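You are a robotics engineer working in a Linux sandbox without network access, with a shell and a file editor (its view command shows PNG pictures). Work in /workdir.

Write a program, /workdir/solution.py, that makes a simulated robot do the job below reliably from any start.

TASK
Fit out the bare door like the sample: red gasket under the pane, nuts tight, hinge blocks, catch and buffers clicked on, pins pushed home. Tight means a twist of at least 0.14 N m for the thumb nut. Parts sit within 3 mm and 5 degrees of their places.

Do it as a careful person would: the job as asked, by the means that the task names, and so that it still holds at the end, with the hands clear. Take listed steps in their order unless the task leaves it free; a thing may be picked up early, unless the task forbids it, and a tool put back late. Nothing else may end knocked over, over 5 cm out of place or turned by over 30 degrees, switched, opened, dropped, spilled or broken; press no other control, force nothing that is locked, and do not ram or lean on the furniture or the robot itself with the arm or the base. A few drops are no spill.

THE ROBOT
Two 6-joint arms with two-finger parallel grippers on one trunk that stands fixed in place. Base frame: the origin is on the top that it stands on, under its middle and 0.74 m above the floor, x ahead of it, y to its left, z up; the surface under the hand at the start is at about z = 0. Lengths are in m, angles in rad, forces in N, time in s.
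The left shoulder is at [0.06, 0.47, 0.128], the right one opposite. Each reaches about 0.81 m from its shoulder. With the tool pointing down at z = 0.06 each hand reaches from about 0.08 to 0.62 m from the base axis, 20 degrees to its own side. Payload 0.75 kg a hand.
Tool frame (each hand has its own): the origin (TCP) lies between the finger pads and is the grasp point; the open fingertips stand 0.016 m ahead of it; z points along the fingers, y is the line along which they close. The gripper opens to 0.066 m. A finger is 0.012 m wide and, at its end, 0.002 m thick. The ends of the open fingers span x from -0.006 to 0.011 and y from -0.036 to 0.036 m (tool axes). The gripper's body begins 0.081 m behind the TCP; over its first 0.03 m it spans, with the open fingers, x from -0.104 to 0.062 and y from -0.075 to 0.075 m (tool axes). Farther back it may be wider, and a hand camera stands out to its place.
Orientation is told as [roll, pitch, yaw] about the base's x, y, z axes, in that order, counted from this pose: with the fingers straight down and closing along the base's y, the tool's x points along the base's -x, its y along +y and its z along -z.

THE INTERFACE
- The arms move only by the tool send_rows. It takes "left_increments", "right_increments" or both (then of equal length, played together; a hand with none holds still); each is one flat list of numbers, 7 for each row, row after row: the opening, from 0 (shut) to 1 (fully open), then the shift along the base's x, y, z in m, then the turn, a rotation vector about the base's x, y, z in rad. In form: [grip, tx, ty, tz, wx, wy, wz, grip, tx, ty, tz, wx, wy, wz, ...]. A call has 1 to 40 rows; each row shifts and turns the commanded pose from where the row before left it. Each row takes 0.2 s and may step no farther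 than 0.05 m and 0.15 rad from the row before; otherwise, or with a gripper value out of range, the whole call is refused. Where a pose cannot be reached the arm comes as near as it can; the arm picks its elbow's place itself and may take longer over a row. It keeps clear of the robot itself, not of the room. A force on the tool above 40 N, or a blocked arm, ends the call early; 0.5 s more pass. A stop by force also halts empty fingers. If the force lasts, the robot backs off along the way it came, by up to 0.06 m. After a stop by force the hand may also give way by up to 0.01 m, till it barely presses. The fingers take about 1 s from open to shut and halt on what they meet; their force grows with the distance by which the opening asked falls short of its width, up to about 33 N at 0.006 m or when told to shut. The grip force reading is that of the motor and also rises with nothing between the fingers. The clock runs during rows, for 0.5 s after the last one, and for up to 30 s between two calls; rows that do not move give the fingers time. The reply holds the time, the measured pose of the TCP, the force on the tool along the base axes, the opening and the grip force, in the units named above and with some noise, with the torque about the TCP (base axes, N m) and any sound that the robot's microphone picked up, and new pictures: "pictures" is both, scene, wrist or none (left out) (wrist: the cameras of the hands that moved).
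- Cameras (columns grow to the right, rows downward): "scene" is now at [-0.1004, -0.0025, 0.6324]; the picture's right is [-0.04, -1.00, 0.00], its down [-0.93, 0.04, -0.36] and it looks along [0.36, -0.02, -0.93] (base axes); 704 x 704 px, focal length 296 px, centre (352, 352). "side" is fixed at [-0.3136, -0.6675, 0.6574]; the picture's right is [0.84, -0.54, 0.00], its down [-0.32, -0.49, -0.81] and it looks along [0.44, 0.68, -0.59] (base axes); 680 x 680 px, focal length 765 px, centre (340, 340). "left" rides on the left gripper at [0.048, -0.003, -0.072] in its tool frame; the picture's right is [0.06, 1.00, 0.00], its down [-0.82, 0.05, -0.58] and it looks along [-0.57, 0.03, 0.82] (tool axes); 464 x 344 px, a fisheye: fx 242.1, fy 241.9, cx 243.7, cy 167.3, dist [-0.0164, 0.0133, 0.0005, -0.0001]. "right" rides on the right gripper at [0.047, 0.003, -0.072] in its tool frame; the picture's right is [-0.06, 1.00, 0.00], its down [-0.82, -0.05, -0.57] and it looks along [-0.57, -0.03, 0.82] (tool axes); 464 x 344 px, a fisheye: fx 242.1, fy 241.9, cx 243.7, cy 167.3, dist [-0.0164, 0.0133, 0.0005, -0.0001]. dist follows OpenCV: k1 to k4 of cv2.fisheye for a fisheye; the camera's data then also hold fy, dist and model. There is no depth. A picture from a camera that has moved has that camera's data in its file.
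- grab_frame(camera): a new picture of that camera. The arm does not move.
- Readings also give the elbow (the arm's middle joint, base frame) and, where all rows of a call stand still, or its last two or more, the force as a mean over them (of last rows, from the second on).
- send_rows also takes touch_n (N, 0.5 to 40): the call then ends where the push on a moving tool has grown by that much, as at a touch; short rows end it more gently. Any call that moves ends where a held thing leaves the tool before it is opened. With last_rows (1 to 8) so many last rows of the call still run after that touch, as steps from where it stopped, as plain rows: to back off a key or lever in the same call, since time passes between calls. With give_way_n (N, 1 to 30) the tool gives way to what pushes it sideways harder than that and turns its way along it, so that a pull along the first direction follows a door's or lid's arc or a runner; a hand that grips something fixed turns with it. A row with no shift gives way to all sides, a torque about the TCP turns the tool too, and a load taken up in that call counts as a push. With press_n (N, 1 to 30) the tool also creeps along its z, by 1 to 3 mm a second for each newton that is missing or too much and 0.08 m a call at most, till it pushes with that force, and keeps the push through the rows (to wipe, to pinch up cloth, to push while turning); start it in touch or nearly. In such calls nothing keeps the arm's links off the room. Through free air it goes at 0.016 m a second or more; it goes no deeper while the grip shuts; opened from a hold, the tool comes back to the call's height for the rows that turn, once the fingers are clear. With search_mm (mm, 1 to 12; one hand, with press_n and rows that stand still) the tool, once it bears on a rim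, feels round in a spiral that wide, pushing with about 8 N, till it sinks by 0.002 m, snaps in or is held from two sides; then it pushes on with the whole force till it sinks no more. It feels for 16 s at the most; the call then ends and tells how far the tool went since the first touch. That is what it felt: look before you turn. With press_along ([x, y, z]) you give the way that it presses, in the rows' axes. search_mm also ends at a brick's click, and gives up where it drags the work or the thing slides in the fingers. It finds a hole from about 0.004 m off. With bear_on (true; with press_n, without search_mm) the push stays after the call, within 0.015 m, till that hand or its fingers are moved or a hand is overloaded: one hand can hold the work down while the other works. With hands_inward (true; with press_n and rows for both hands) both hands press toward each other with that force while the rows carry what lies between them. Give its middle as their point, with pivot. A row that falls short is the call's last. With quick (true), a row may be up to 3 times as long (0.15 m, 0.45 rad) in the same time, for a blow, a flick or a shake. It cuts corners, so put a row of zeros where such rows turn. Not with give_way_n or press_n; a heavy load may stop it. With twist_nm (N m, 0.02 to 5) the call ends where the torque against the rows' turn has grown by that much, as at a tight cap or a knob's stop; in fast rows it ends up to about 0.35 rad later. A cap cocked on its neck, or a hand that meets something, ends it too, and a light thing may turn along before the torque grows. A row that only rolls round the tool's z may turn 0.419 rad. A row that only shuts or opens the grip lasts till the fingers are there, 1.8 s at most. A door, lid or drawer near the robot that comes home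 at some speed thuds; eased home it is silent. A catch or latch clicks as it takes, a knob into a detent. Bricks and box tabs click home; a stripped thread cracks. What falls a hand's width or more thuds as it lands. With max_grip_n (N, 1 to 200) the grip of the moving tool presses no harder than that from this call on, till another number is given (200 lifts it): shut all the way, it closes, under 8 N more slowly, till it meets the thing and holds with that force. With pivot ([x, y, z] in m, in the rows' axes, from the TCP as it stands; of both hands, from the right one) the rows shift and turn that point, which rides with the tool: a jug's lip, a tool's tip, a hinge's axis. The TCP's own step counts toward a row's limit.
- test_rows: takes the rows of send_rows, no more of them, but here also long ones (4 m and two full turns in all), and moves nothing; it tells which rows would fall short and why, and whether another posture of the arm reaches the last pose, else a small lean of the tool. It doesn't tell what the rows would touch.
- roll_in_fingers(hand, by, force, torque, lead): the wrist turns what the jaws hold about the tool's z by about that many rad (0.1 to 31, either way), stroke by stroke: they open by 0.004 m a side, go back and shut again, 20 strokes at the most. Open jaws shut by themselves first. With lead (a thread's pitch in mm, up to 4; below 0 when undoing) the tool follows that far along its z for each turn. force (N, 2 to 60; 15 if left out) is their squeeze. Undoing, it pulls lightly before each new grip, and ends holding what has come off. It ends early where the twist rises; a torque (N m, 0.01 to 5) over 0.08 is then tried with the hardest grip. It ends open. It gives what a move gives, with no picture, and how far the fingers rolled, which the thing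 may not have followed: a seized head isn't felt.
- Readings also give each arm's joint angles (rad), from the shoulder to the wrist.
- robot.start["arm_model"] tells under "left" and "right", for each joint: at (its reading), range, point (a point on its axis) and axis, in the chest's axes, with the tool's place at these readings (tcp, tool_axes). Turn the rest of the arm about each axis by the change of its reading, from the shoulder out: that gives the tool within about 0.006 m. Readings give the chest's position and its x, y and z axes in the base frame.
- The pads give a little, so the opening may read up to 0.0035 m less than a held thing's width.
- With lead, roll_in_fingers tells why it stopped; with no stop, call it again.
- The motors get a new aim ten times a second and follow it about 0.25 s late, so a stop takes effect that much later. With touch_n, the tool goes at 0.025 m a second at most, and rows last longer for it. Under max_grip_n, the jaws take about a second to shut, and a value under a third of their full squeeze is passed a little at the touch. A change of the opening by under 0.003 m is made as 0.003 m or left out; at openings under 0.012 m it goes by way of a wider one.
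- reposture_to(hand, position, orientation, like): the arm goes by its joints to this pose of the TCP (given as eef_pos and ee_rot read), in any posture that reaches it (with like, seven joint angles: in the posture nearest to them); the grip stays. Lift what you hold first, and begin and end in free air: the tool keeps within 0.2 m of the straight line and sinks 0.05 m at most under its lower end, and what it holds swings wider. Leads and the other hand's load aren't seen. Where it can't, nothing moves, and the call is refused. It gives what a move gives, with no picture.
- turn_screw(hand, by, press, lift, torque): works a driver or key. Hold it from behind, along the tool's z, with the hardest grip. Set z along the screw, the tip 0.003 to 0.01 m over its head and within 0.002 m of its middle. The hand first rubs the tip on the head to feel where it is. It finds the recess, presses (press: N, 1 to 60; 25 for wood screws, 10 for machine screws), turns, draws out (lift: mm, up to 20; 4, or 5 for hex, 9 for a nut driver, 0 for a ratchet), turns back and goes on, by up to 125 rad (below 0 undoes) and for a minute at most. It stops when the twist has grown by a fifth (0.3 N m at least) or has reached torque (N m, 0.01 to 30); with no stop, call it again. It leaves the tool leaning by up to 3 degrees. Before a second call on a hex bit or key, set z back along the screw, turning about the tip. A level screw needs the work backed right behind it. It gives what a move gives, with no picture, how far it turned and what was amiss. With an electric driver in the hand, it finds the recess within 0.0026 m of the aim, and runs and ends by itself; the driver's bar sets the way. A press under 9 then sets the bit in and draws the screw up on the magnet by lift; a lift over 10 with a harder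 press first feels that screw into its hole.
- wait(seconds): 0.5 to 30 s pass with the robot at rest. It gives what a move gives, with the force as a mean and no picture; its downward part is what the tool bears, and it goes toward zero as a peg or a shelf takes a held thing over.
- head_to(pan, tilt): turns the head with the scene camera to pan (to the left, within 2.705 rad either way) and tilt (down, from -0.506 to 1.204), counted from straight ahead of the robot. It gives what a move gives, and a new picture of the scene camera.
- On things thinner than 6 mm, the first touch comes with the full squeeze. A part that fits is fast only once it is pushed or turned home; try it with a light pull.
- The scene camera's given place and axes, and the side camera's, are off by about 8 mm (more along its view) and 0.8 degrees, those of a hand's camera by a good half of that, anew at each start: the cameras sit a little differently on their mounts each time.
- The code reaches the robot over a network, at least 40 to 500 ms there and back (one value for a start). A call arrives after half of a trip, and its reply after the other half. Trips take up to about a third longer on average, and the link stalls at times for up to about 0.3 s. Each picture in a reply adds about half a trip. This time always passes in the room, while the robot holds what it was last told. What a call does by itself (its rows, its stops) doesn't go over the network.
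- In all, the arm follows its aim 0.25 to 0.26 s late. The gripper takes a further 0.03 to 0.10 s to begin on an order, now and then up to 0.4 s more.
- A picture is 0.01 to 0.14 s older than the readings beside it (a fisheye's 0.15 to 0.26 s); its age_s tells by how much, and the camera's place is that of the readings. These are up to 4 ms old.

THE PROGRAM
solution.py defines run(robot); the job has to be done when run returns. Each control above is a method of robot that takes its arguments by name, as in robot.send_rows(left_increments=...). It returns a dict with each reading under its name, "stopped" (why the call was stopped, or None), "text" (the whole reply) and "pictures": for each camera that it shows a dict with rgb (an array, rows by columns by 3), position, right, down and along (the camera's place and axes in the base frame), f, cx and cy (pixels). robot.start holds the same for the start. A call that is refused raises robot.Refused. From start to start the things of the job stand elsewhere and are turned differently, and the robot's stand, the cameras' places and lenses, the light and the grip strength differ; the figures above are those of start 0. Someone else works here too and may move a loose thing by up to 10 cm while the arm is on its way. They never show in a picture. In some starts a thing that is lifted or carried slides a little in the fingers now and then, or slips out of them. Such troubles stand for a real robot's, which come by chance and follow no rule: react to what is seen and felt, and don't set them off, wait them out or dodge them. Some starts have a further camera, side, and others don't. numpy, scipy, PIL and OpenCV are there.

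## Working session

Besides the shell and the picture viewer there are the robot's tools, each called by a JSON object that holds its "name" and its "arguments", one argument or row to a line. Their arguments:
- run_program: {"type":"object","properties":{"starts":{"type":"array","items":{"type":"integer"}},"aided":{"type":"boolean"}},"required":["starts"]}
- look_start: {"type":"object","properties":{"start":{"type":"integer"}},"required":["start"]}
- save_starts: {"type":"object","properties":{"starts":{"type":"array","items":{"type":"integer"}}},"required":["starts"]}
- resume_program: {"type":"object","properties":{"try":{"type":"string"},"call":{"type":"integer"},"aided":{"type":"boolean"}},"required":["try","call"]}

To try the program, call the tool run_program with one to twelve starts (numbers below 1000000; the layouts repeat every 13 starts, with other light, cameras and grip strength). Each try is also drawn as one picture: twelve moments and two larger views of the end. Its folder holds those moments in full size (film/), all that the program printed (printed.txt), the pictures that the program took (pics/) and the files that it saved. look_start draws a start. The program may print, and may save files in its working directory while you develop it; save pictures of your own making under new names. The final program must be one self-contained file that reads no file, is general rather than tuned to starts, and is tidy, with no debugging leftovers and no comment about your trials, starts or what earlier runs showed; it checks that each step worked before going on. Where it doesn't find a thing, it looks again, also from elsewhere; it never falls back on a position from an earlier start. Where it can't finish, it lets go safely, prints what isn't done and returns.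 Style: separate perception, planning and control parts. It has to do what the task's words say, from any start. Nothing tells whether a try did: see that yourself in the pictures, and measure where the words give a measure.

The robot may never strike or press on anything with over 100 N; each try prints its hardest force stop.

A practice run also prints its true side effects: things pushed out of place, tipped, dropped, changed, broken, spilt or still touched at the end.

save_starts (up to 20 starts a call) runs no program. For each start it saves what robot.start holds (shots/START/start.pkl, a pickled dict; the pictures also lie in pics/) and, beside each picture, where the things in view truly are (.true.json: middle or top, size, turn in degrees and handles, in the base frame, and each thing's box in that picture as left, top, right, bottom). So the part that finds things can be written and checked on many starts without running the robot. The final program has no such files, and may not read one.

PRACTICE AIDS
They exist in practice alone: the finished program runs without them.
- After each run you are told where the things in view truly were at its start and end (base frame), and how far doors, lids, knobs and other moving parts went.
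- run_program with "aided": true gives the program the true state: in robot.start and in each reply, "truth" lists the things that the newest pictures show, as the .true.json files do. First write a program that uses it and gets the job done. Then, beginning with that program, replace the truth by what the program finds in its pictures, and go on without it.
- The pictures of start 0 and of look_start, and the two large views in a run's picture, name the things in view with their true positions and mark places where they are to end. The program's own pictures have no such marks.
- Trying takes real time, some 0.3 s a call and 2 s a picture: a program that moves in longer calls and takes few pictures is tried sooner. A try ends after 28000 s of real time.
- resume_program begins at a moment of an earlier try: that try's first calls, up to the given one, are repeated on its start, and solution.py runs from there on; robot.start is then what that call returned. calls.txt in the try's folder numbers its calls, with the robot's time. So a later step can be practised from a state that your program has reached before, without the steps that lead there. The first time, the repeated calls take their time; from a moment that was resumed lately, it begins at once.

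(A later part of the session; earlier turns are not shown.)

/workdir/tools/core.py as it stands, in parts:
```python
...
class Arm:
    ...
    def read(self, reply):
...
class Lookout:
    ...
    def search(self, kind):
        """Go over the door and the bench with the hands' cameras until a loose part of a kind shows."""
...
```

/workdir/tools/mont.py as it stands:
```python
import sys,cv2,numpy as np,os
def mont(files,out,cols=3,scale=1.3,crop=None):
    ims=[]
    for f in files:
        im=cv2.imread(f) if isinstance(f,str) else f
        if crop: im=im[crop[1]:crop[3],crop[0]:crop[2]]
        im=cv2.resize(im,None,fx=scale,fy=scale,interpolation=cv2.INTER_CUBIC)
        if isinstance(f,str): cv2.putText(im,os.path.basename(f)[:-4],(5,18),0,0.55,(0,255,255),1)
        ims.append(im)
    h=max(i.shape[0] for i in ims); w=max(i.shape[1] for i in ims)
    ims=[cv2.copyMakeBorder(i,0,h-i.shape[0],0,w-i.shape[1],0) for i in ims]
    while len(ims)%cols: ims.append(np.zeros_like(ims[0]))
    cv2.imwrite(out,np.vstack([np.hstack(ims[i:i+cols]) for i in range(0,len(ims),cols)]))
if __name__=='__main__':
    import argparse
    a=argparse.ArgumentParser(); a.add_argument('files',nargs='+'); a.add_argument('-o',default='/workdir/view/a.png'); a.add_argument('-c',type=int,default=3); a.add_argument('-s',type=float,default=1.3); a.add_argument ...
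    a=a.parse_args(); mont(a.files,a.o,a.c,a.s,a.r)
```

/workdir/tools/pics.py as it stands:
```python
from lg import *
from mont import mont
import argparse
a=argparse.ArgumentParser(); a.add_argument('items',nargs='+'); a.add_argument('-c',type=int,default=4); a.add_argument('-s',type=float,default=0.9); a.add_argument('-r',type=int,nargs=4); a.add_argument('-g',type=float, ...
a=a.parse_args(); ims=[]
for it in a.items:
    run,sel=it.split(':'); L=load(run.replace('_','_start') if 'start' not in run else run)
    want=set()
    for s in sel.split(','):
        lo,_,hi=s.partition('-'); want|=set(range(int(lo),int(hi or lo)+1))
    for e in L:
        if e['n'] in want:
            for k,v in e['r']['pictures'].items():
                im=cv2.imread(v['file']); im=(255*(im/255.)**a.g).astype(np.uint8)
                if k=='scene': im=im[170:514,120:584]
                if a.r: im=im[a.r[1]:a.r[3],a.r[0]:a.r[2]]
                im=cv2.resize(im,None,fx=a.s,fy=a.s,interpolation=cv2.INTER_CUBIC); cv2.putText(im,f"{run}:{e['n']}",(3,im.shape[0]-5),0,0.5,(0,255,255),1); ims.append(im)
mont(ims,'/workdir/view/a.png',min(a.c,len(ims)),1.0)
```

```bash
cd /workdir && grep -n "TAKE\|PLACE\|TROUBLE\|SEATED\|enter\|lower\|held\|tilt\|gripped" runs/026_start101/notes.txt | head -90 | cut -c1-210
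```

```text
25:[43 106s] TAKE left gasket [ 206.3  353.3   16.0]
26:[45 113s]   tilt sur 1 share 1.00 66/66 30/30 66/66 30/30 | sur 0 share 1.00 66/66 30/30 66/66 30/30 [ 0.5 -0.1  1.7 -4.3 -0.1  5.1]
29:[47 116s]   tilt sur 1 share 0.99 46/46 7/8 66/66 13/13 | sur 0 share 0.99 46/46 7/8 66/66 13/13 [ -0.2  -0.6   0.9 -30.3  -3.5  -0.5]
32:[50 121s]   gripped w 4.7 miss [ 1.7 -1.1  0.7  4.9 -5.8  3.8] F [-0.1 -0.5  0.6]
33:[51 123s]   held | sur 1 share 0.98 [ 0.6 -0.2 -0.2  6.0  0.2 -6.9] | sur 0 share 0.99 [ 0.6 -0.3 -0.0 11.0  1.4 -6.7] w 4.7
34:[52 123s] PLACE left gasket at (0, 0) mm on the door
36:[54 130s]   held | sur 1 share 0.98 [ 0.0  0.0  0.1 -1.6  0.5 -4.5] | sur 1 share 1.00 [  0.1   0.0   0.3 -11.1  -0.8  -4.6] w 4.7
38:[55 132s]   held | sur 1 share 0.98 [-0.0  0.1  0.2 -1.1 -3.0 -1.4] | sur 0 share 1.00 [ 0.1 -0.0  0.8 -4.7 -3.9 -1.3] w 4.7
41:[59 138s]   enter [ 0.0  0.0] at [-1.0 -0.6  4.6] tilt [-9.9 -3.0  1.5] F [-1.9  7.6  6.0]
42:[60 139s]   lower [-0.8 -0.6  2.8] F [ 0.6 -0.4 13.7]
43:[61 141s]   lower [-0.7 -0.7  2.4] F [  0.3   1.7  17.9]
45:[63 146s]   SEATED sur 6 share 1.00 66/66 30/30 55/55 10/10 [  0.1   0.1   2.5  16.1 -61.9   0.0]
47:[64 150s]   SEATED sur 7 share 0.95 18/19 30/30 2/2 62/68 29/29 [  0.7   1.0   2.3  -3.0 -66.2   1.3]
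48:[64 150s] TROUBLE it does not lie in its place
49:[64 150s] TAKE left gasket [ 186.1   40.5    4.3]
50:[66 155s]   tilt sur 1 share 1.00 66/66 30/30 66/66 30/30 | sur 0 share 1.00 66/66 30/30 66/66 30/30 [  0.1  -0.8   0.7 -18.8  15.3  -2.4]
53:[68 158s]   tilt sur 0 share 0.96 45/47 30/30 62/66 11/11 | sur 0 share 0.97 45/46 30/30 63/66 11/11 [-0.3  0.6  0.6 31.6 -3.8  0.3]
56:[73 165s]   gripped w 4.7 miss [ 0.1 -0.5  0.4  3.5  5.6 -3.6] F [ 1.2 -0.3  3.0]
57:[74 167s]   held | sur 0 share 1.00 [-0.0  0.4 -0.1 -4.5  1.1 -7.3] | sur 0 share 1.01 [ 0.0  0.4 -0.1 -5.3  1.4 -7.2] w 4.7
58:[75 167s] PLACE left gasket at (0, 0) mm on the door
60:[77 170s]   held | sur 0 share 1.00 [ 0.1  0.0 -0.0  0.3 -0.8 -2.1] | sur 0 share 1.00 [ 0.1  0.0 -0.1  2.5 -1.5 -2.2] w 4.7
62:[78 172s]   held | sur 1 share 0.98 [ 0.1  0.0  0.2 -1.3  1.4 -0.5] | sur 0 share 0.98 [ 0.0 -0.0  0.5 -6.8  3.0 -0.3] w 4.7
65:[81 177s]   enter [ 0.0  0.0] at [-0.5  0.0 -0.3] tilt [-4.6 -7.0 -2.4] F [-0.1 -0.8  3.8]
66:[82 178s]   lower [-0.6  0.0 -0.2] F [ 0.3 -0.5  8.9]
68:[84 183s]   SEATED sur 0 share 0.98 56/57 30/30 68/70 10/10 [-0.1 -0.4 -0.4 -0.1  9.3  4.1]
69:[84 183s] TAKE left pane [ 290.2  363.9   16.0]
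70:[86 188s]   tilt sur 0 share 0.75 28/66 22/30 66/66 28/30 | sur 0 share 0.75 28/66 22/30 66/66 28/30 [ 0.3  0.4  0.6  7.1 -2.2 -9.1]
73:[88 191s]   tilt sur 0 share 0.83 46/66 12/12 66/66 21/30 | sur 0 share 0.83 46/66 12/12 66/66 21/30 [ 0.5 -0.5 -0.2  1.8 -0.5 -0.9]
76:[91 196s]   gripped w 50.7 miss [ 1.4 -0.4  0.1  5.1  0.4 -8.0] F [-3.3  0.7  3.9]
77:[92 198s]   held | sur 1 share 0.80 [  0.1  -0.2   0.3  -0.1   1.3 -11.4] | sur 0 share 0.80 [  0.1  -0.2   0.4  -0.1   1.5 -11.4] w 50.7
78:[93 198s] PLACE left pane at (0, 0) mm on the door
80:[95 205s]   held | sur 7 share 0.87 [  0.0  -0.3   0.0   0.1   3.2 -10.6] | sur 6 share 0.87 [  0.1  -0.3   0.2   0.1   4.3 -10.6] w 50.7
82:[96 207s]   held | sur 1 share 0.86 [-0.1 -0.0  0.1  1.5 -1.4 -0.3] | sur 0 share 0.86 [ 0.0 -0.0  0.5  2.0 -0.7 -0.3] w 50.7
85:[100 213s]   enter [ 0.0  0.0] at [-2.1 -0.9  2.0] tilt [ 0.7  7.6  1.7] F [-1.8  6.0  5.5]
86:[101 215s]   lower [-2.0 -1.0  1.9] F [ 0.0 -5.7  8.1]
88:[103 220s]   SEATED sur 4 share 0.90 49/66 27/30 66/66 30/30 [  2.1   0.2   2.0  -6.2 -38.4  -5.0]
89:[103 220s] TAKE left glazing bar [  84.1  282.7    0.0]
90:[105 225s]   tilt sur 1 share 1.00 148/148 28/28 148/148 28/28 | sur 0 share 1.00 148/148 28/28 148/148 28/28 [-0.4  0.1 -2.3 16.3 15.6 -5.0]
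93:[107 228s]   tilt sur 2 share 0.95 142/148 28/28 135/148 28/28 | sur 0 share 0.95 142/148 28/28 135/148 28/28 [-1.0 -0.5 -1.5 13.0  5.1  1.1]
96:[110 233s]   gripped w 18.8 miss [-1.0 -1.2  1.1 -6.9  1.5 -6.3] F [-1.1  1.4  3.6]
97:[111 235s]   held | sur 1 share 0.84 [ -0.2  -0.3  -0.2   0.2   1.4 -18.2] | sur 1 share 0.84 [ -0.2  -0.3  -0.2   0.2   1.4 -18.2] w 18.8
98:[112 235s] PLACE left glazing bar at (0, 31) mm on the door
100:[114 241s]   held | sur 1 share 1.00 [-0.0  0.0 -0.1  0.3  2.9  2.3] | sur 0 share 0.99 [-0.1 -0.0 -0.4  0.5  4.5  2.2] w 18.8
102:[115 243s]   held | sur 0 share 0.98 [ 0.0  0.0 -0.1 -0.7 -0.9 -0.3] | sur 0 share 0.96 [-0.0  0.0 -0.3 -0.9 -1.3 -0.3] w 18.8
105:[118 248s]   enter [ 0.0  0.0] at [  0.4   0.5  10.6] tilt [-11.5  -6.7  -1.3] F [ 0.3 -0.5  2.0]
106:[119 250s]   lower [-0.2 -0.8  4.2] F [ 0.9 -0.7  3.4]
107:[120 251s]   lower [-0.2 -0.8  0.8] F [ 1.8 -1.6 11.2]
108:[121 252s]   lower [-0.2 -0.9  0.6] F [  1.0   1.9  11.8]
110:[123 257s]   SEATED sur 2 share 0.90 140/148 28/28 145/148 4/28 [ -0.0   0.2   1.8  -6.8 -34.5  -8.9]
111:[123 257s] TAKE left glazing bar [ -6.4 315.3   0.0]
112:[125 263s]   tilt sur 1 share 0.99 148/148 28/28 146/148 26/28 | sur 0 share 0.99 148/148 28/28 147/148 26/28 [-0.6  0.5 -3.3 54.7 34.3  2.6]
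115:[129 267s]   tilt sur 1 share 0.89 139/139 125/141 9/28 | sur 0 share 0.89 141/141 127/143 9/28 [ -2.9  -1.1  -3.4 -11.7   2.3   1.2]
118:[132 272s]   gripped w 18.8 miss [-0.7 -0.8  0.5 -6.2 -2.4 -4.4] F [ 1.7  0.7  0.9]
119:[133 274s]   held | sur 1 share 0.70 [-0.0 -0.2 -0.5  0.1 14.8  2.4] | sur 0 share 0.69 [ 0.0 -0.3 -1.9  0.1 12.5  2.4] w 18.8
120:[134 274s] PLACE left glazing bar at (0, -31) mm on the door
122:[136 280s]   held | sur 4 share 0.91 [ 0.1 -0.3 -0.1 -0.6 -7.0  1.9] | sur 2 share 0.89 [ -0.6  -0.3  -0.8  -0.5 -14.4   2.0] w 18.8
124:[137 282s]   held | sur 0 share 0.90 [-0.0 -0.1  0.0 -1.4 -1.5 -0.3] | sur 0 share 0.89 [-0.6 -0.1 -0.5 -1.6 -4.7 -0.2] w 18.8
127:[140 287s]   enter [ 0.0  0.0] at [ 0.7 -0.2 11.9] tilt [-10.9   3.2  -3.9] F [-0.9  0.0  2.0]
128:[141 289s]   lower [ 0.3  0.1  4.6] F [-0.2  0.0  2.2]
129:[142 290s]   lower [ 0.2  0.2  1.3] F [-0.4  2.0 11.8]
130:[143 292s]   lower [ 0.2  0.2  1.0] F [-3.6 14.9 11.7]
132:[145 295s]   SEATED sur 7 share 1.00 137/137 136/136 28/28 [  0.7  -0.1   0.2  73.6 -24.2   0.4]
133:[146 303s] TAKE right thumb nut [  57.5 -250.5    0.0]
138:[153 318s]   gripped w 18.8 miss [ 0.0  0.6  1.0  4.9 -0.5 -7.5] F [-1.6 -0.4  3.1]
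139:[154 320s]   held | sur 1 share 0.74 [ 0.7 -0.1  0.4  0.0  0.0 -0.0] | sur 0 share 0.71 [ 1.2 -0.1 -0.2 -0.0 -0.0 -0.0] w 18.8
140:[155 320s] PLACE right thumb nut at (36, 31) mm on the door
142:[157 326s]   held | sur 3 share 0.65 [ 0.3 -0.2  0.2  1.1  0.6  0.0] | sur 1 share 0.65 [-0.2 -0.2  1.5  0.9 -0.1  0.0] w 18.8
144:[158 328s]   held | sur 3 share 0.65 [ 0.3 -0.2  0.2  1.0  0.6  0.0] | sur 1 share 0.65 [ 0.5 -0.2  0.7  0.9 -0.1  0.0] w 18.8
148:[163 334s]   held | NONE  | NONE  w 18.8
151:[166 339s]   enter [ 0.0  0.0] at [ 1.2 -0.1  1.9] tilt [ 8.4  0.1 -3.1] F [ 1.2 -0.7  4.6]
158:[175 360s]    regripped [-0.6  0.3  6.8] lean [ 2.0 -0.1] roll -2.84 F [ 0.6  1.5  1.3] Tz -0.010 w 18.4
164:[183 383s]    regripped [ 1.3  0.1  7.1] lean [ 0.4 -6.8] roll -2.84 F [-0.8 -2.4  2.1] Tz 0.030 w 18.4
169:[190 400s]    regripped [ 1.5 -0.2  3.7] lean [ -2.4 -14.7] roll -2.84 F [-0.2 -2.4  2.7] Tz 0.040 w 18.6
174:[197 423s]    regripped [ 0.8  0.1  6.5] lean [ -5.5 -11.0] roll -2.84 F [ 0.5  0.1  3.9] Tz -0.060 w 18.6
181:[207 449s]    regripped [ 1.5 -0.3  7.6] lean [ -7.7 -15.2] roll -2.83 F [ 0.2 -2.7  0.3] Tz 0.010 w 18.8
188:[235 496s]    regripped [ 0.8  0.0  7.2] lean [ 4.1  3.1] roll -2.83 F [-0.2  1.3  4.1] Tz 0.000 w 18.8
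196:[256 534s]   SEATED turns 6.08 twists [ 210.0]
197:[256 534s] TAKE right thumb nut [  33.0 -294.5    0.0]
202:[263 547s]   gripped w 18.4 miss [-0.6  1.6  1.9  8.0  2.3 -2.2] F [ 1.7 -3.2  3.6]
203:[264 549s]   held | sur 0 share 1.00 [ 0.4 -0.2  0.2  0.1 -0.0  0.0] | sur 0 share 1.00 [ 0.8 -0.2 -0.2  0.0 -0.1  0.0] w 18.4
204:[265 549s] PLACE right thumb nut at (36, -31) mm on the door
206:[267 556s]   held | NONE  | NONE  w 18.4
208:[268 558s]   held | sur 0 share 1.00 [ 0.0  0.0  0.0 -0.0  0.1  0.0] | sur 0 share 1.00 [ 0.4  0.0 -0.3 -0.0  0.0  0.0] w 18.4
212:[273 566s]   held | sur 1 share 0.30 [-0.1  0.1 -0.1 -0.8 -0.2  0.0] | NONE  w 18.4
215:[276 571s]   enter [ 0.0  0.0] at [ 0.2  0.4  8.6] tilt [-2.7  2.7 -0.4] F [-1.1 -2.8  7.9]
217:[277 572s]   held | NONE  | NONE  w 18.4
220:[280 577s]   enter [ 0.0  0.0] at [ 0.1 -0.6  8.0] tilt [ 3.1  0.1  5.2] F [-2.3 -7.7  9.6]
230:[309 628s] TROUBLE the fingers miss it
236:[313 635s] TROUBLE it is not on its stud
237:[315 647s] TAKE left thumb nut [ 140.3   18.6   20.0]
```

View /workdir/runs/026_start101/film.png

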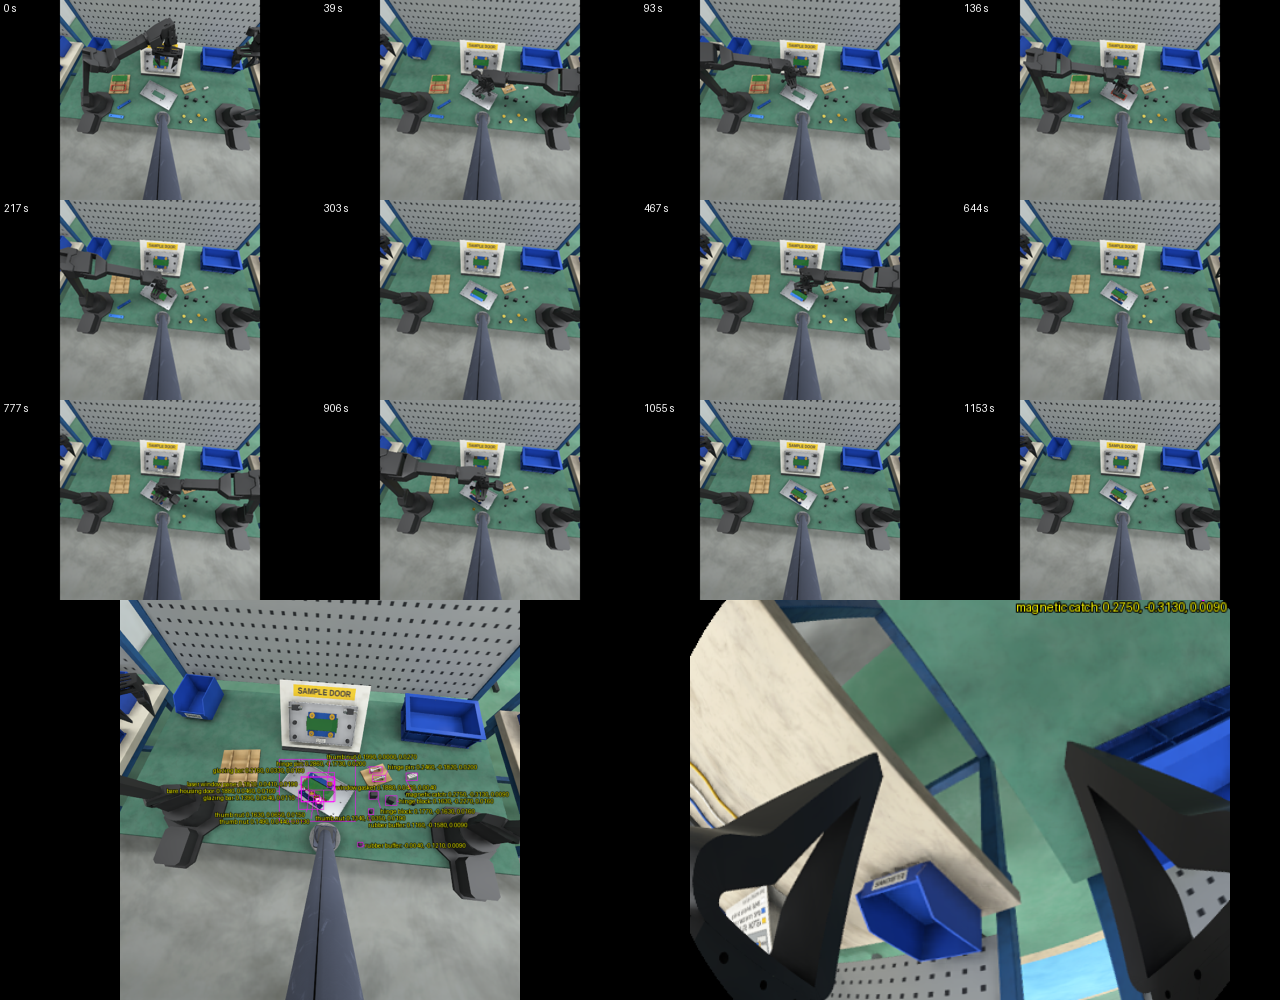

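```bash
cd /workdir && ./py tools/pics.py 026_101:103,123,145,158,256,268,277,313,317 -s 0.95 -c 3; sed -n 141,240p runs/026_start101/notes.txt | cut -c1-190
```

```text
[157 326s]   door ok sur 1 share 0.99 36/36 30/30 51/52 64/64 [-0.3 -0.7 -0.2  1.3  0.1 -1.2]
[157 326s]   held | sur 3 share 0.65 [ 0.3 -0.2  0.2  1.1  0.6  0.0] | sur 1 share 0.65 [-0.2 -0.2  1.5  0.9 -0.1  0.0] w 18.8
[158 328s]   door ok sur 2 share 0.99 33/33 31/31 43/44 55/56 [-0.2  0.3  0.0  1.4 -0.8 -0.2]
[158 328s]   held | sur 3 share 0.65 [ 0.3 -0.2  0.2  1.0  0.6  0.0] | sur 1 share 0.65 [ 0.5 -0.2  0.7  0.9 -0.1  0.0] w 18.8
[160 328s]   stroke -2.85 2.85
[162 333s]   axis error [-0.8 -1.3  0.0] sway [    0.2     0.0     2.6    -1.4    -3.7 -2581.2]
[163 334s]   door ok sur 0 share 1.00 29/29 36/36 48/48 [ 0.1  0.0 -0.2 -0.6  0.1 -0.7]
[163 334s]   held | NONE  | NONE  w 18.8
[165 337s]     dip 6.7: 1.17 [-0.8 -0.3  0.1] F [ 0.3  1.0  1.2]
[166 339s]     dip 6.7: 0.99 [-0.8 -0.9 -6.6] F [ 1.2 -0.7  4.6]
[166 339s]   enter [ 0.0  0.0] at [ 1.2 -0.1  1.9] tilt [ 8.4  0.1 -3.1] F [ 1.2 -0.7  4.6]
[167 340s]    rests [ 0.7 -0.3  4.9] lean [ 2.5 -5.1] roll -2.83 F [ 1.0 -1.0  4.1] Tz 0.060 w 18.6
[168 347s]    turned [ 0.7 -0.2  4.4] lean [-2.4 -8.0] roll 2.84 F [ 1.9  1.5  3.8] Tz 0.110 w 18.6
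[172 355s]   door ok sur 1 share 1.00 45/45 30/30 39/39 [-0.4  0.4 -0.2 -1.8 -0.1 -0.3]
[172 355s]     centre [ 0.1  1.3 -4.8  2.7 -0.2 -0.0]
[173 357s]     centre [ 1.2 -0.1 -0.2 -0.4 -5.7 -3.2]
[174 358s]     centre [-0.4  0.3 -0.4  1.3  2.2  4.3]
[175 360s]    regripped [-0.6  0.3  6.8] lean [ 2.0 -0.1] roll -2.84 F [ 0.6  1.5  1.3] Tz -0.010 w 18.4
[176 370s]    turned [-0.3 -0.1  6.4] lean [ 3.1 -0.8] roll 2.85 F [ 2.1  3.5  1.2] Tz 0.070 w 18.4
[180 378s]   door ok sur 1 share 1.00 46/46 30/30 39/39 [ 0.4  0.2 -0.4 -0.9 -2.4 -0.2]
[180 378s]     centre [-0.1  0.7 -4.6 -1.3  3.0  0.0]
[181 380s]     centre [-0.1 -1.2 -0.7 -4.9  2.6 -2.3]
[182 381s]     centre [ 0.0 -0.4 -0.4 -0.1  2.6  5.1]
[183 383s]    regripped [ 1.3  0.1  7.1] lean [ 0.4 -6.8] roll -2.84 F [-0.8 -2.4  2.1] Tz 0.030 w 18.4
[184 389s]    turned [ 1.2  0.5  6.3] lean [ 0.6 -8.1] roll 2.84 F [ 1.5  3.5  4.2] Tz 0.160 w 18.4
[188 397s]   door ok sur 1 share 0.99 46/47 30/30 40/40 [-0.7  0.1 -0.3 -0.6  0.1  1.6]
[188 397s]     centre [-0.5 -0.9 -6.2 -6.3  4.1 -0.0]
[189 399s]     centre [-0.1  0.4  1.0  6.3  1.0 -0.6]
[190 400s]    regripped [ 1.5 -0.2  3.7] lean [ -2.4 -14.7] roll -2.84 F [-0.2 -2.4  2.7] Tz 0.040 w 18.6
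[191 412s]    turned [ 3.3  0.8  3.0] lean [ -8.6 -21.5] roll 2.84 F [ 0.4  0.4  4.0] Tz 0.130 w 18.4
[195 420s]   door ok sur 3 share 1.00 45/45 31/31 40/40 [-1.7 -0.1 -0.2 -1.2  1.6 11.9]
[195 420s]     centre [-1.3 -1.0 -7.0 -4.4  1.5 -0.0]
[196 422s]     centre [ 0.5  0.5 -0.2 10.3 -6.3 -3.8]
[197 423s]    regripped [ 0.8  0.1  6.5] lean [ -5.5 -11.0] roll -2.84 F [ 0.5  0.1  3.9] Tz -0.060 w 18.6
[198 433s]    turned [ 0.9  0.6  5.8] lean [ -8.3 -17.9] roll 2.84 F [ 1.0  1.2  2.7] Tz 0.110 w 18.4
[202 442s]   door ok sur 1 share 1.00 44/44 30/30 39/39 [-0.6 -0.0 -0.3 -1.1  0.3  1.4]
[202 442s]     centre [-0.7  0.9 -5.7  9.5 -1.6 -0.0]
[203 443s]     centre [ 0.3 -1.6 -1.7  1.9 -5.1 -5.6]
[204 445s]     centre [ 1.3  1.4 -1.6 15.9 -9.9  1.2]
[205 446s]     centre [-1.1 -1.3 -1.1  3.6  1.8 -2.3]
[207 449s]    regripped [ 1.5 -0.3  7.6] lean [ -7.7 -15.2] roll -2.83 F [ 0.2 -2.7  0.3] Tz 0.010 w 18.8
[208 458s]   > send_rows STOP:stopped in row 19 (right hand): the torque grew by the amount asked; the commanded pose is now the measured one stopped in row 19 (right hand): the torque grew 
[208 458s]    stopped [ 1.5  1.0  7.5] lean [ -5.6 -17.3] roll 0.68 F [-1.5 -1.2 -2.4] Tz -0.180 w 18.8
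[225 480s]    felt [-1  0 -1 -2 -4 -3 -4  1 -1 -4 -1 -2 -2 -4 -5 -8 -6] twist 0.000 drag 0.110 w 18.8
[229 487s]   door ok sur 7 share 1.00 44/44 30/30 39/39 [-2.9  0.0 -0.4 -2.0  2.3 17.3]
[233 492s]     centre [  0.3  -0.6 -16.6 -21.9   6.8  -4.0]
[234 494s]     centre [ 0.3  0.4 -1.1 -4.8  5.2 -1.8]
[235 496s]    regripped [ 0.8  0.0  7.2] lean [ 4.1  3.1] roll -2.83 F [-0.2  1.3  4.1] Tz 0.000 w 18.8
[236 506s]   > send_rows STOP:stopped in row 26 (right hand): the torque grew by the amount asked; the commanded pose is now the measured one stopped in row 26 (right hand): the torque grew 
[236 506s]    stopped [ 0.6  1.0  6.3] lean [ 12.9   3.7] roll 2.14 F [-0.2  0.2 -0.3] Tz -0.140 w 18.8
[251 526s]    felt [  3   3   0  20  17  18  12  10   4   7   8  17  19  21  23] twist 0.210 drag 0.110 w 18.6
[255 532s]   door ok sur 0 share 1.00 31/31 86/86 56/56 [-0.1 -0.2  0.1 -1.2  1.4  2.1]
[255 532s]   nut height sur 2 share 0.30 0/8 2/6 8/8 4/8 0/8 0/8 [-0.2  0.3 -1.4 -1.0 -0.7  0.0]
[256 534s]   door ok sur 0 share 1.01 28/28 96/95 65/65 [-0.5 -0.2 -0.0 -0.9  0.8  2.0]
[256 534s]   nut height sur 1 share 0.20 0/8 0/5 7/7 2/8 0/8 0/8 [-0.1  0.1 -1.2 -0.4 -0.3  0.0]
[256 534s]   SEATED turns 6.08 twists [ 210.0]
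[256 534s] TAKE right thumb nut [  33.0 -294.5    0.0]
[258 539s]   locate thumb nut mat sur 0 share 1.00 9/9 3/3 4/4 9/9 8/8 8/8 8/8 [-0.0  0.3  0.0  0.0  0.0 -0.0]
[259 539s]   grasp turn 180 lean 0.0 at 0 0 crowd 0.00 1
[260 542s]   locate thumb nut mat sur 0 share 1.00 7/7 2/2 9/9 8/8 8/8 10/10 [-0.7 -0.8  0.0  0.0  0.0 -0.0]
[263 547s]   pinch w 18.4
[263 547s]   gripped w 18.4 miss [-0.6  1.6  1.9  8.0  2.3 -2.2] F [ 1.7 -3.2  3.6]
[264 549s]   held | sur 0 share 1.00 [ 0.4 -0.2  0.2  0.1 -0.0  0.0] | sur 0 share 1.00 [ 0.8 -0.2 -0.2  0.0 -0.1  0.0] w 18.4
[265 549s] PLACE right thumb nut at (36, -31) mm on the door
[267 556s]   door ok sur 1 share 0.99 22/24 55/55 67/67 [-0.0 -0.0 -0.1  1.2 -1.9  1.6]
[267 556s]   held | NONE  | NONE  w 18.4
[268 558s]   door ok sur 2 share 1.00 18/18 32/32 65/65 [-0.1  0.0 -0.0  0.1 -0.4 -2.6]
[268 558s]   held | sur 0 share 1.00 [ 0.0  0.0  0.0 -0.0  0.1  0.0] | sur 0 share 1.00 [ 0.4  0.0 -0.3 -0.0  0.0  0.0] w 18.4
[270 558s]   stroke -2.85 2.85
[272 564s]   axis error [-17.6  -1.9   2.4] sway [   11.1     9.8    -6.8   -35.0    -3.7 -2566.8]
[273 566s]   door ok sur 1 share 0.99 26/27 46/46 36/36 [ 0.1  0.3 -0.3 -0.6 -1.2 -1.7]
[273 566s]   held | sur 1 share 0.30 [-0.1  0.1 -0.1 -0.8 -0.2  0.0] | NONE  w 18.4
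[275 569s]     dip 7.0: 0.81 [ 0.5 -0.4  1.9] F [-0.2  1.0  1.7]
[276 571s]     dip 7.0: 0.26 [ 0.2 -0.4  0.1] F [-1.1 -2.8  7.9]
[276 571s]   enter [ 0.0  0.0] at [ 0.2  0.4  8.6] tilt [-2.7  2.7 -0.4] F [-1.1 -2.8  7.9]
[277 572s]   door ok sur 0 share 1.00 27/27 48/48 37/37 [-0.3 -0.2 -0.1 -0.6 -0.3 -0.8]
[277 572s]   held | NONE  | NONE  w 18.4
[279 575s]     dip 7.0: 0.89 [-0.6 -0.7  0.2] F [-0.5 -6.8  2.5]
[280 577s]     dip 7.0: 0.10 [-0.6  0.2 -0.5] F [-2.3 -7.7  9.6]
[280 577s]   enter [ 0.0  0.0] at [ 0.1 -0.6  8.0] tilt [ 3.1  0.1  5.2] F [-2.3 -7.7  9.6]
[281 578s]    rests [ 0.9 -0.6 10.0] lean [-3.0 -8.7] roll -2.82 F [ 0.6 -4.4  8.3] Tz 0.010 w 18.4
[282 589s]   > send_rows STOP:stopped in row 26 (right hand): the torque grew by the amount asked; the commanded pose is now the measured one stopped in row 26 (right hand): the torque grew 
[282 589s]    stopped [-1.4  0.5 10.7] lean [ 0.4  0.7] roll 1.99 F [ 0.4  1.0  1.2] Tz -0.080 w 18.4
[299 611s]    felt [-2  1 -2 -3 -3 -1 -4 -4 -1  1  0 -2 -1 -3 -2 -2  0] twist 0.000 drag 0.070 w 18.4
[302 618s]   door ok sur 1 share 0.99 41/41 41/41 42/43 [-0.0  0.6 -0.1 -0.6 -1.0 -2.8]
[305 622s]     centre [  0.4   0.1 -17.2 -15.4   6.0   0.9]
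[306 624s]     centre [  1.0   0.8   0.9   0.7   2.3 -13.7]
[307 625s]     centre [ 0.6  1.8  1.1  4.8  6.0  2.4]
[308 626s]     centre [ 0.1  0.3  1.2 -2.1  7.3 -0.4]
[309 628s] TROUBLE the fingers miss it
[311 632s]    rests [-0.1  1.4 71.2] lean [ 7.6  3.7] roll -2.83 F [ 0.8  0.1 -3.3] Tz 0.030 w 14.1
[312 633s]   door ok sur 0 share 1.00 37/37 59/59 59/59 [ 0.7 -0.7 -0.1 -0.8  0.5  0.1]
[312 633s]   nut height NONE 
[313 635s]   door ok sur 0 share 1.00 38/38 59/59 68/68 [ 0.0 -0.1  0.0 -0.3  0.9 -0.7]
[313 635s]   nut height NONE 
[313 635s] TROUBLE it is not on its stud
[315 647s] TAKE left thumb nut [ 140.3   18.6   20.0]
[317 653s]   locate thumb nut steel NONE [ 0.0  0.0  0.0  0.0  0.0  0.0]
[319 656s] TROUBLE the thumb nut is not where it was seen
[321 661s] TAKE right thumb nut [   9.2 -194.8    0.0]
```

View /workdir/view/a.png

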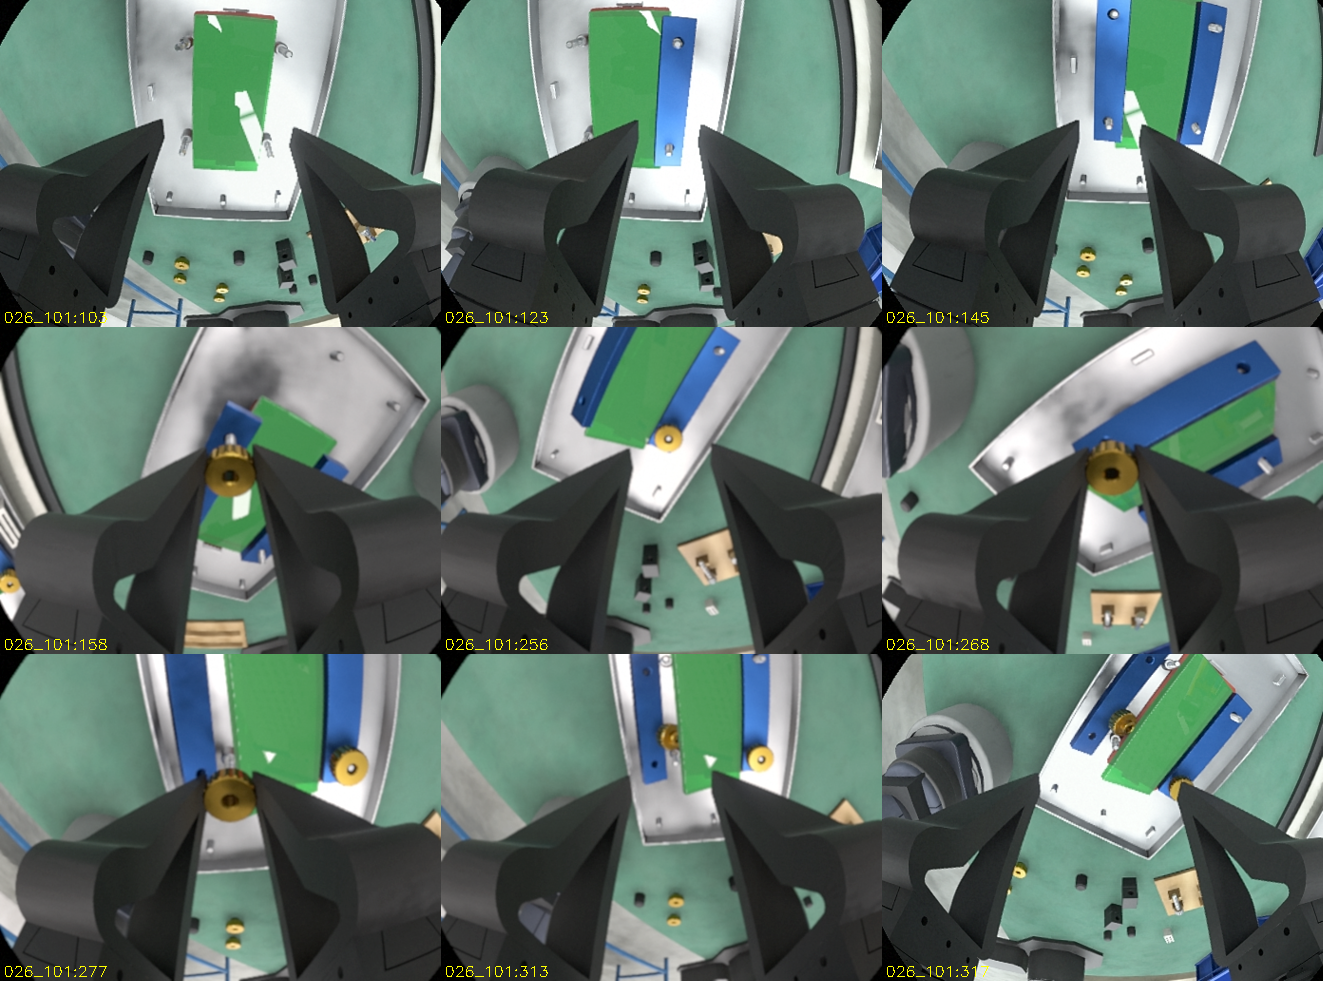

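```bash
cd /workdir && cat > /tmp/s1.py <<'EOF'
import glob,re,sys,numpy as np
np.set_printoptions(precision=1,suppress=True,linewidth=200)
R={}
for f in sorted(glob.glob('/workdir/runs/0[12]*_start*/notes.txt')):
    run=f.split('/')[-2]
    if int(run[:3])<16: continue
    kind=None; low=None; ent=[]
    L=open(f).read().split('\n')
    for i,l in enumerate(L):
        m=re.search(r'PLACE \w+ (.*?) at',l)
        if m: kind=m.group(1); ent=[]
        if '  enter' in l: ent.append(re.search(r'at \[(.*?)\]',l).group(1))
        if '  lower' in l: low=re.search(r'lower \[(.*?)\]',l).group(1)
        if 'SEATED sur' in l and kind in ('gasket','pane','glazing bar'):
            v=np.array(re.findall(r'\[([^\]]*)\]',l)[-1].split(),float)
            R.setdefault(kind,[]).append((run,v,np.array(low.split(),float),len(ent),np.array(ent[-1].split(),float),'TROUBLE' in ''.join(L[i+1:i+4])))
for k,rows in R.items():
    V=np.array([r[1] for r in rows]); print(k,len(V),'median',np.median(V,0),'mad',1.48*np.median(np.abs(V-np.median(V,0)),0))
    W=np.array([r[2] for r in rows]); print(' lower',np.median(W,0),1.48*np.median(np.abs(W-np.median(W,0)),0))
    print(' enters',np.bincount([r[3] for r in rows]))
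    for r in rows:
        v=r[1]
        if abs(v[0])>1.3 or abs(v[1])>1.3 or abs(v[2])>1.5 or abs(v[4])>20 or abs(v[3])>50 or r[5]: print('   ',*r)
EOF
./py /tmp/s1.py
```

```text
Traceback (most recent call last):
  File "/tmp/s1.py", line 16, in <module>
    R.setdefault(kind,[]).append((run,v,np.array(low.split(),float),len(ent),np.array(ent[-1].split(),float),'TROUBLE' in ''.join(L[i+1:i+4])))
                                                 ^^^^^^^^^
AttributeError: 'NoneType' object has no attribute 'split'
```

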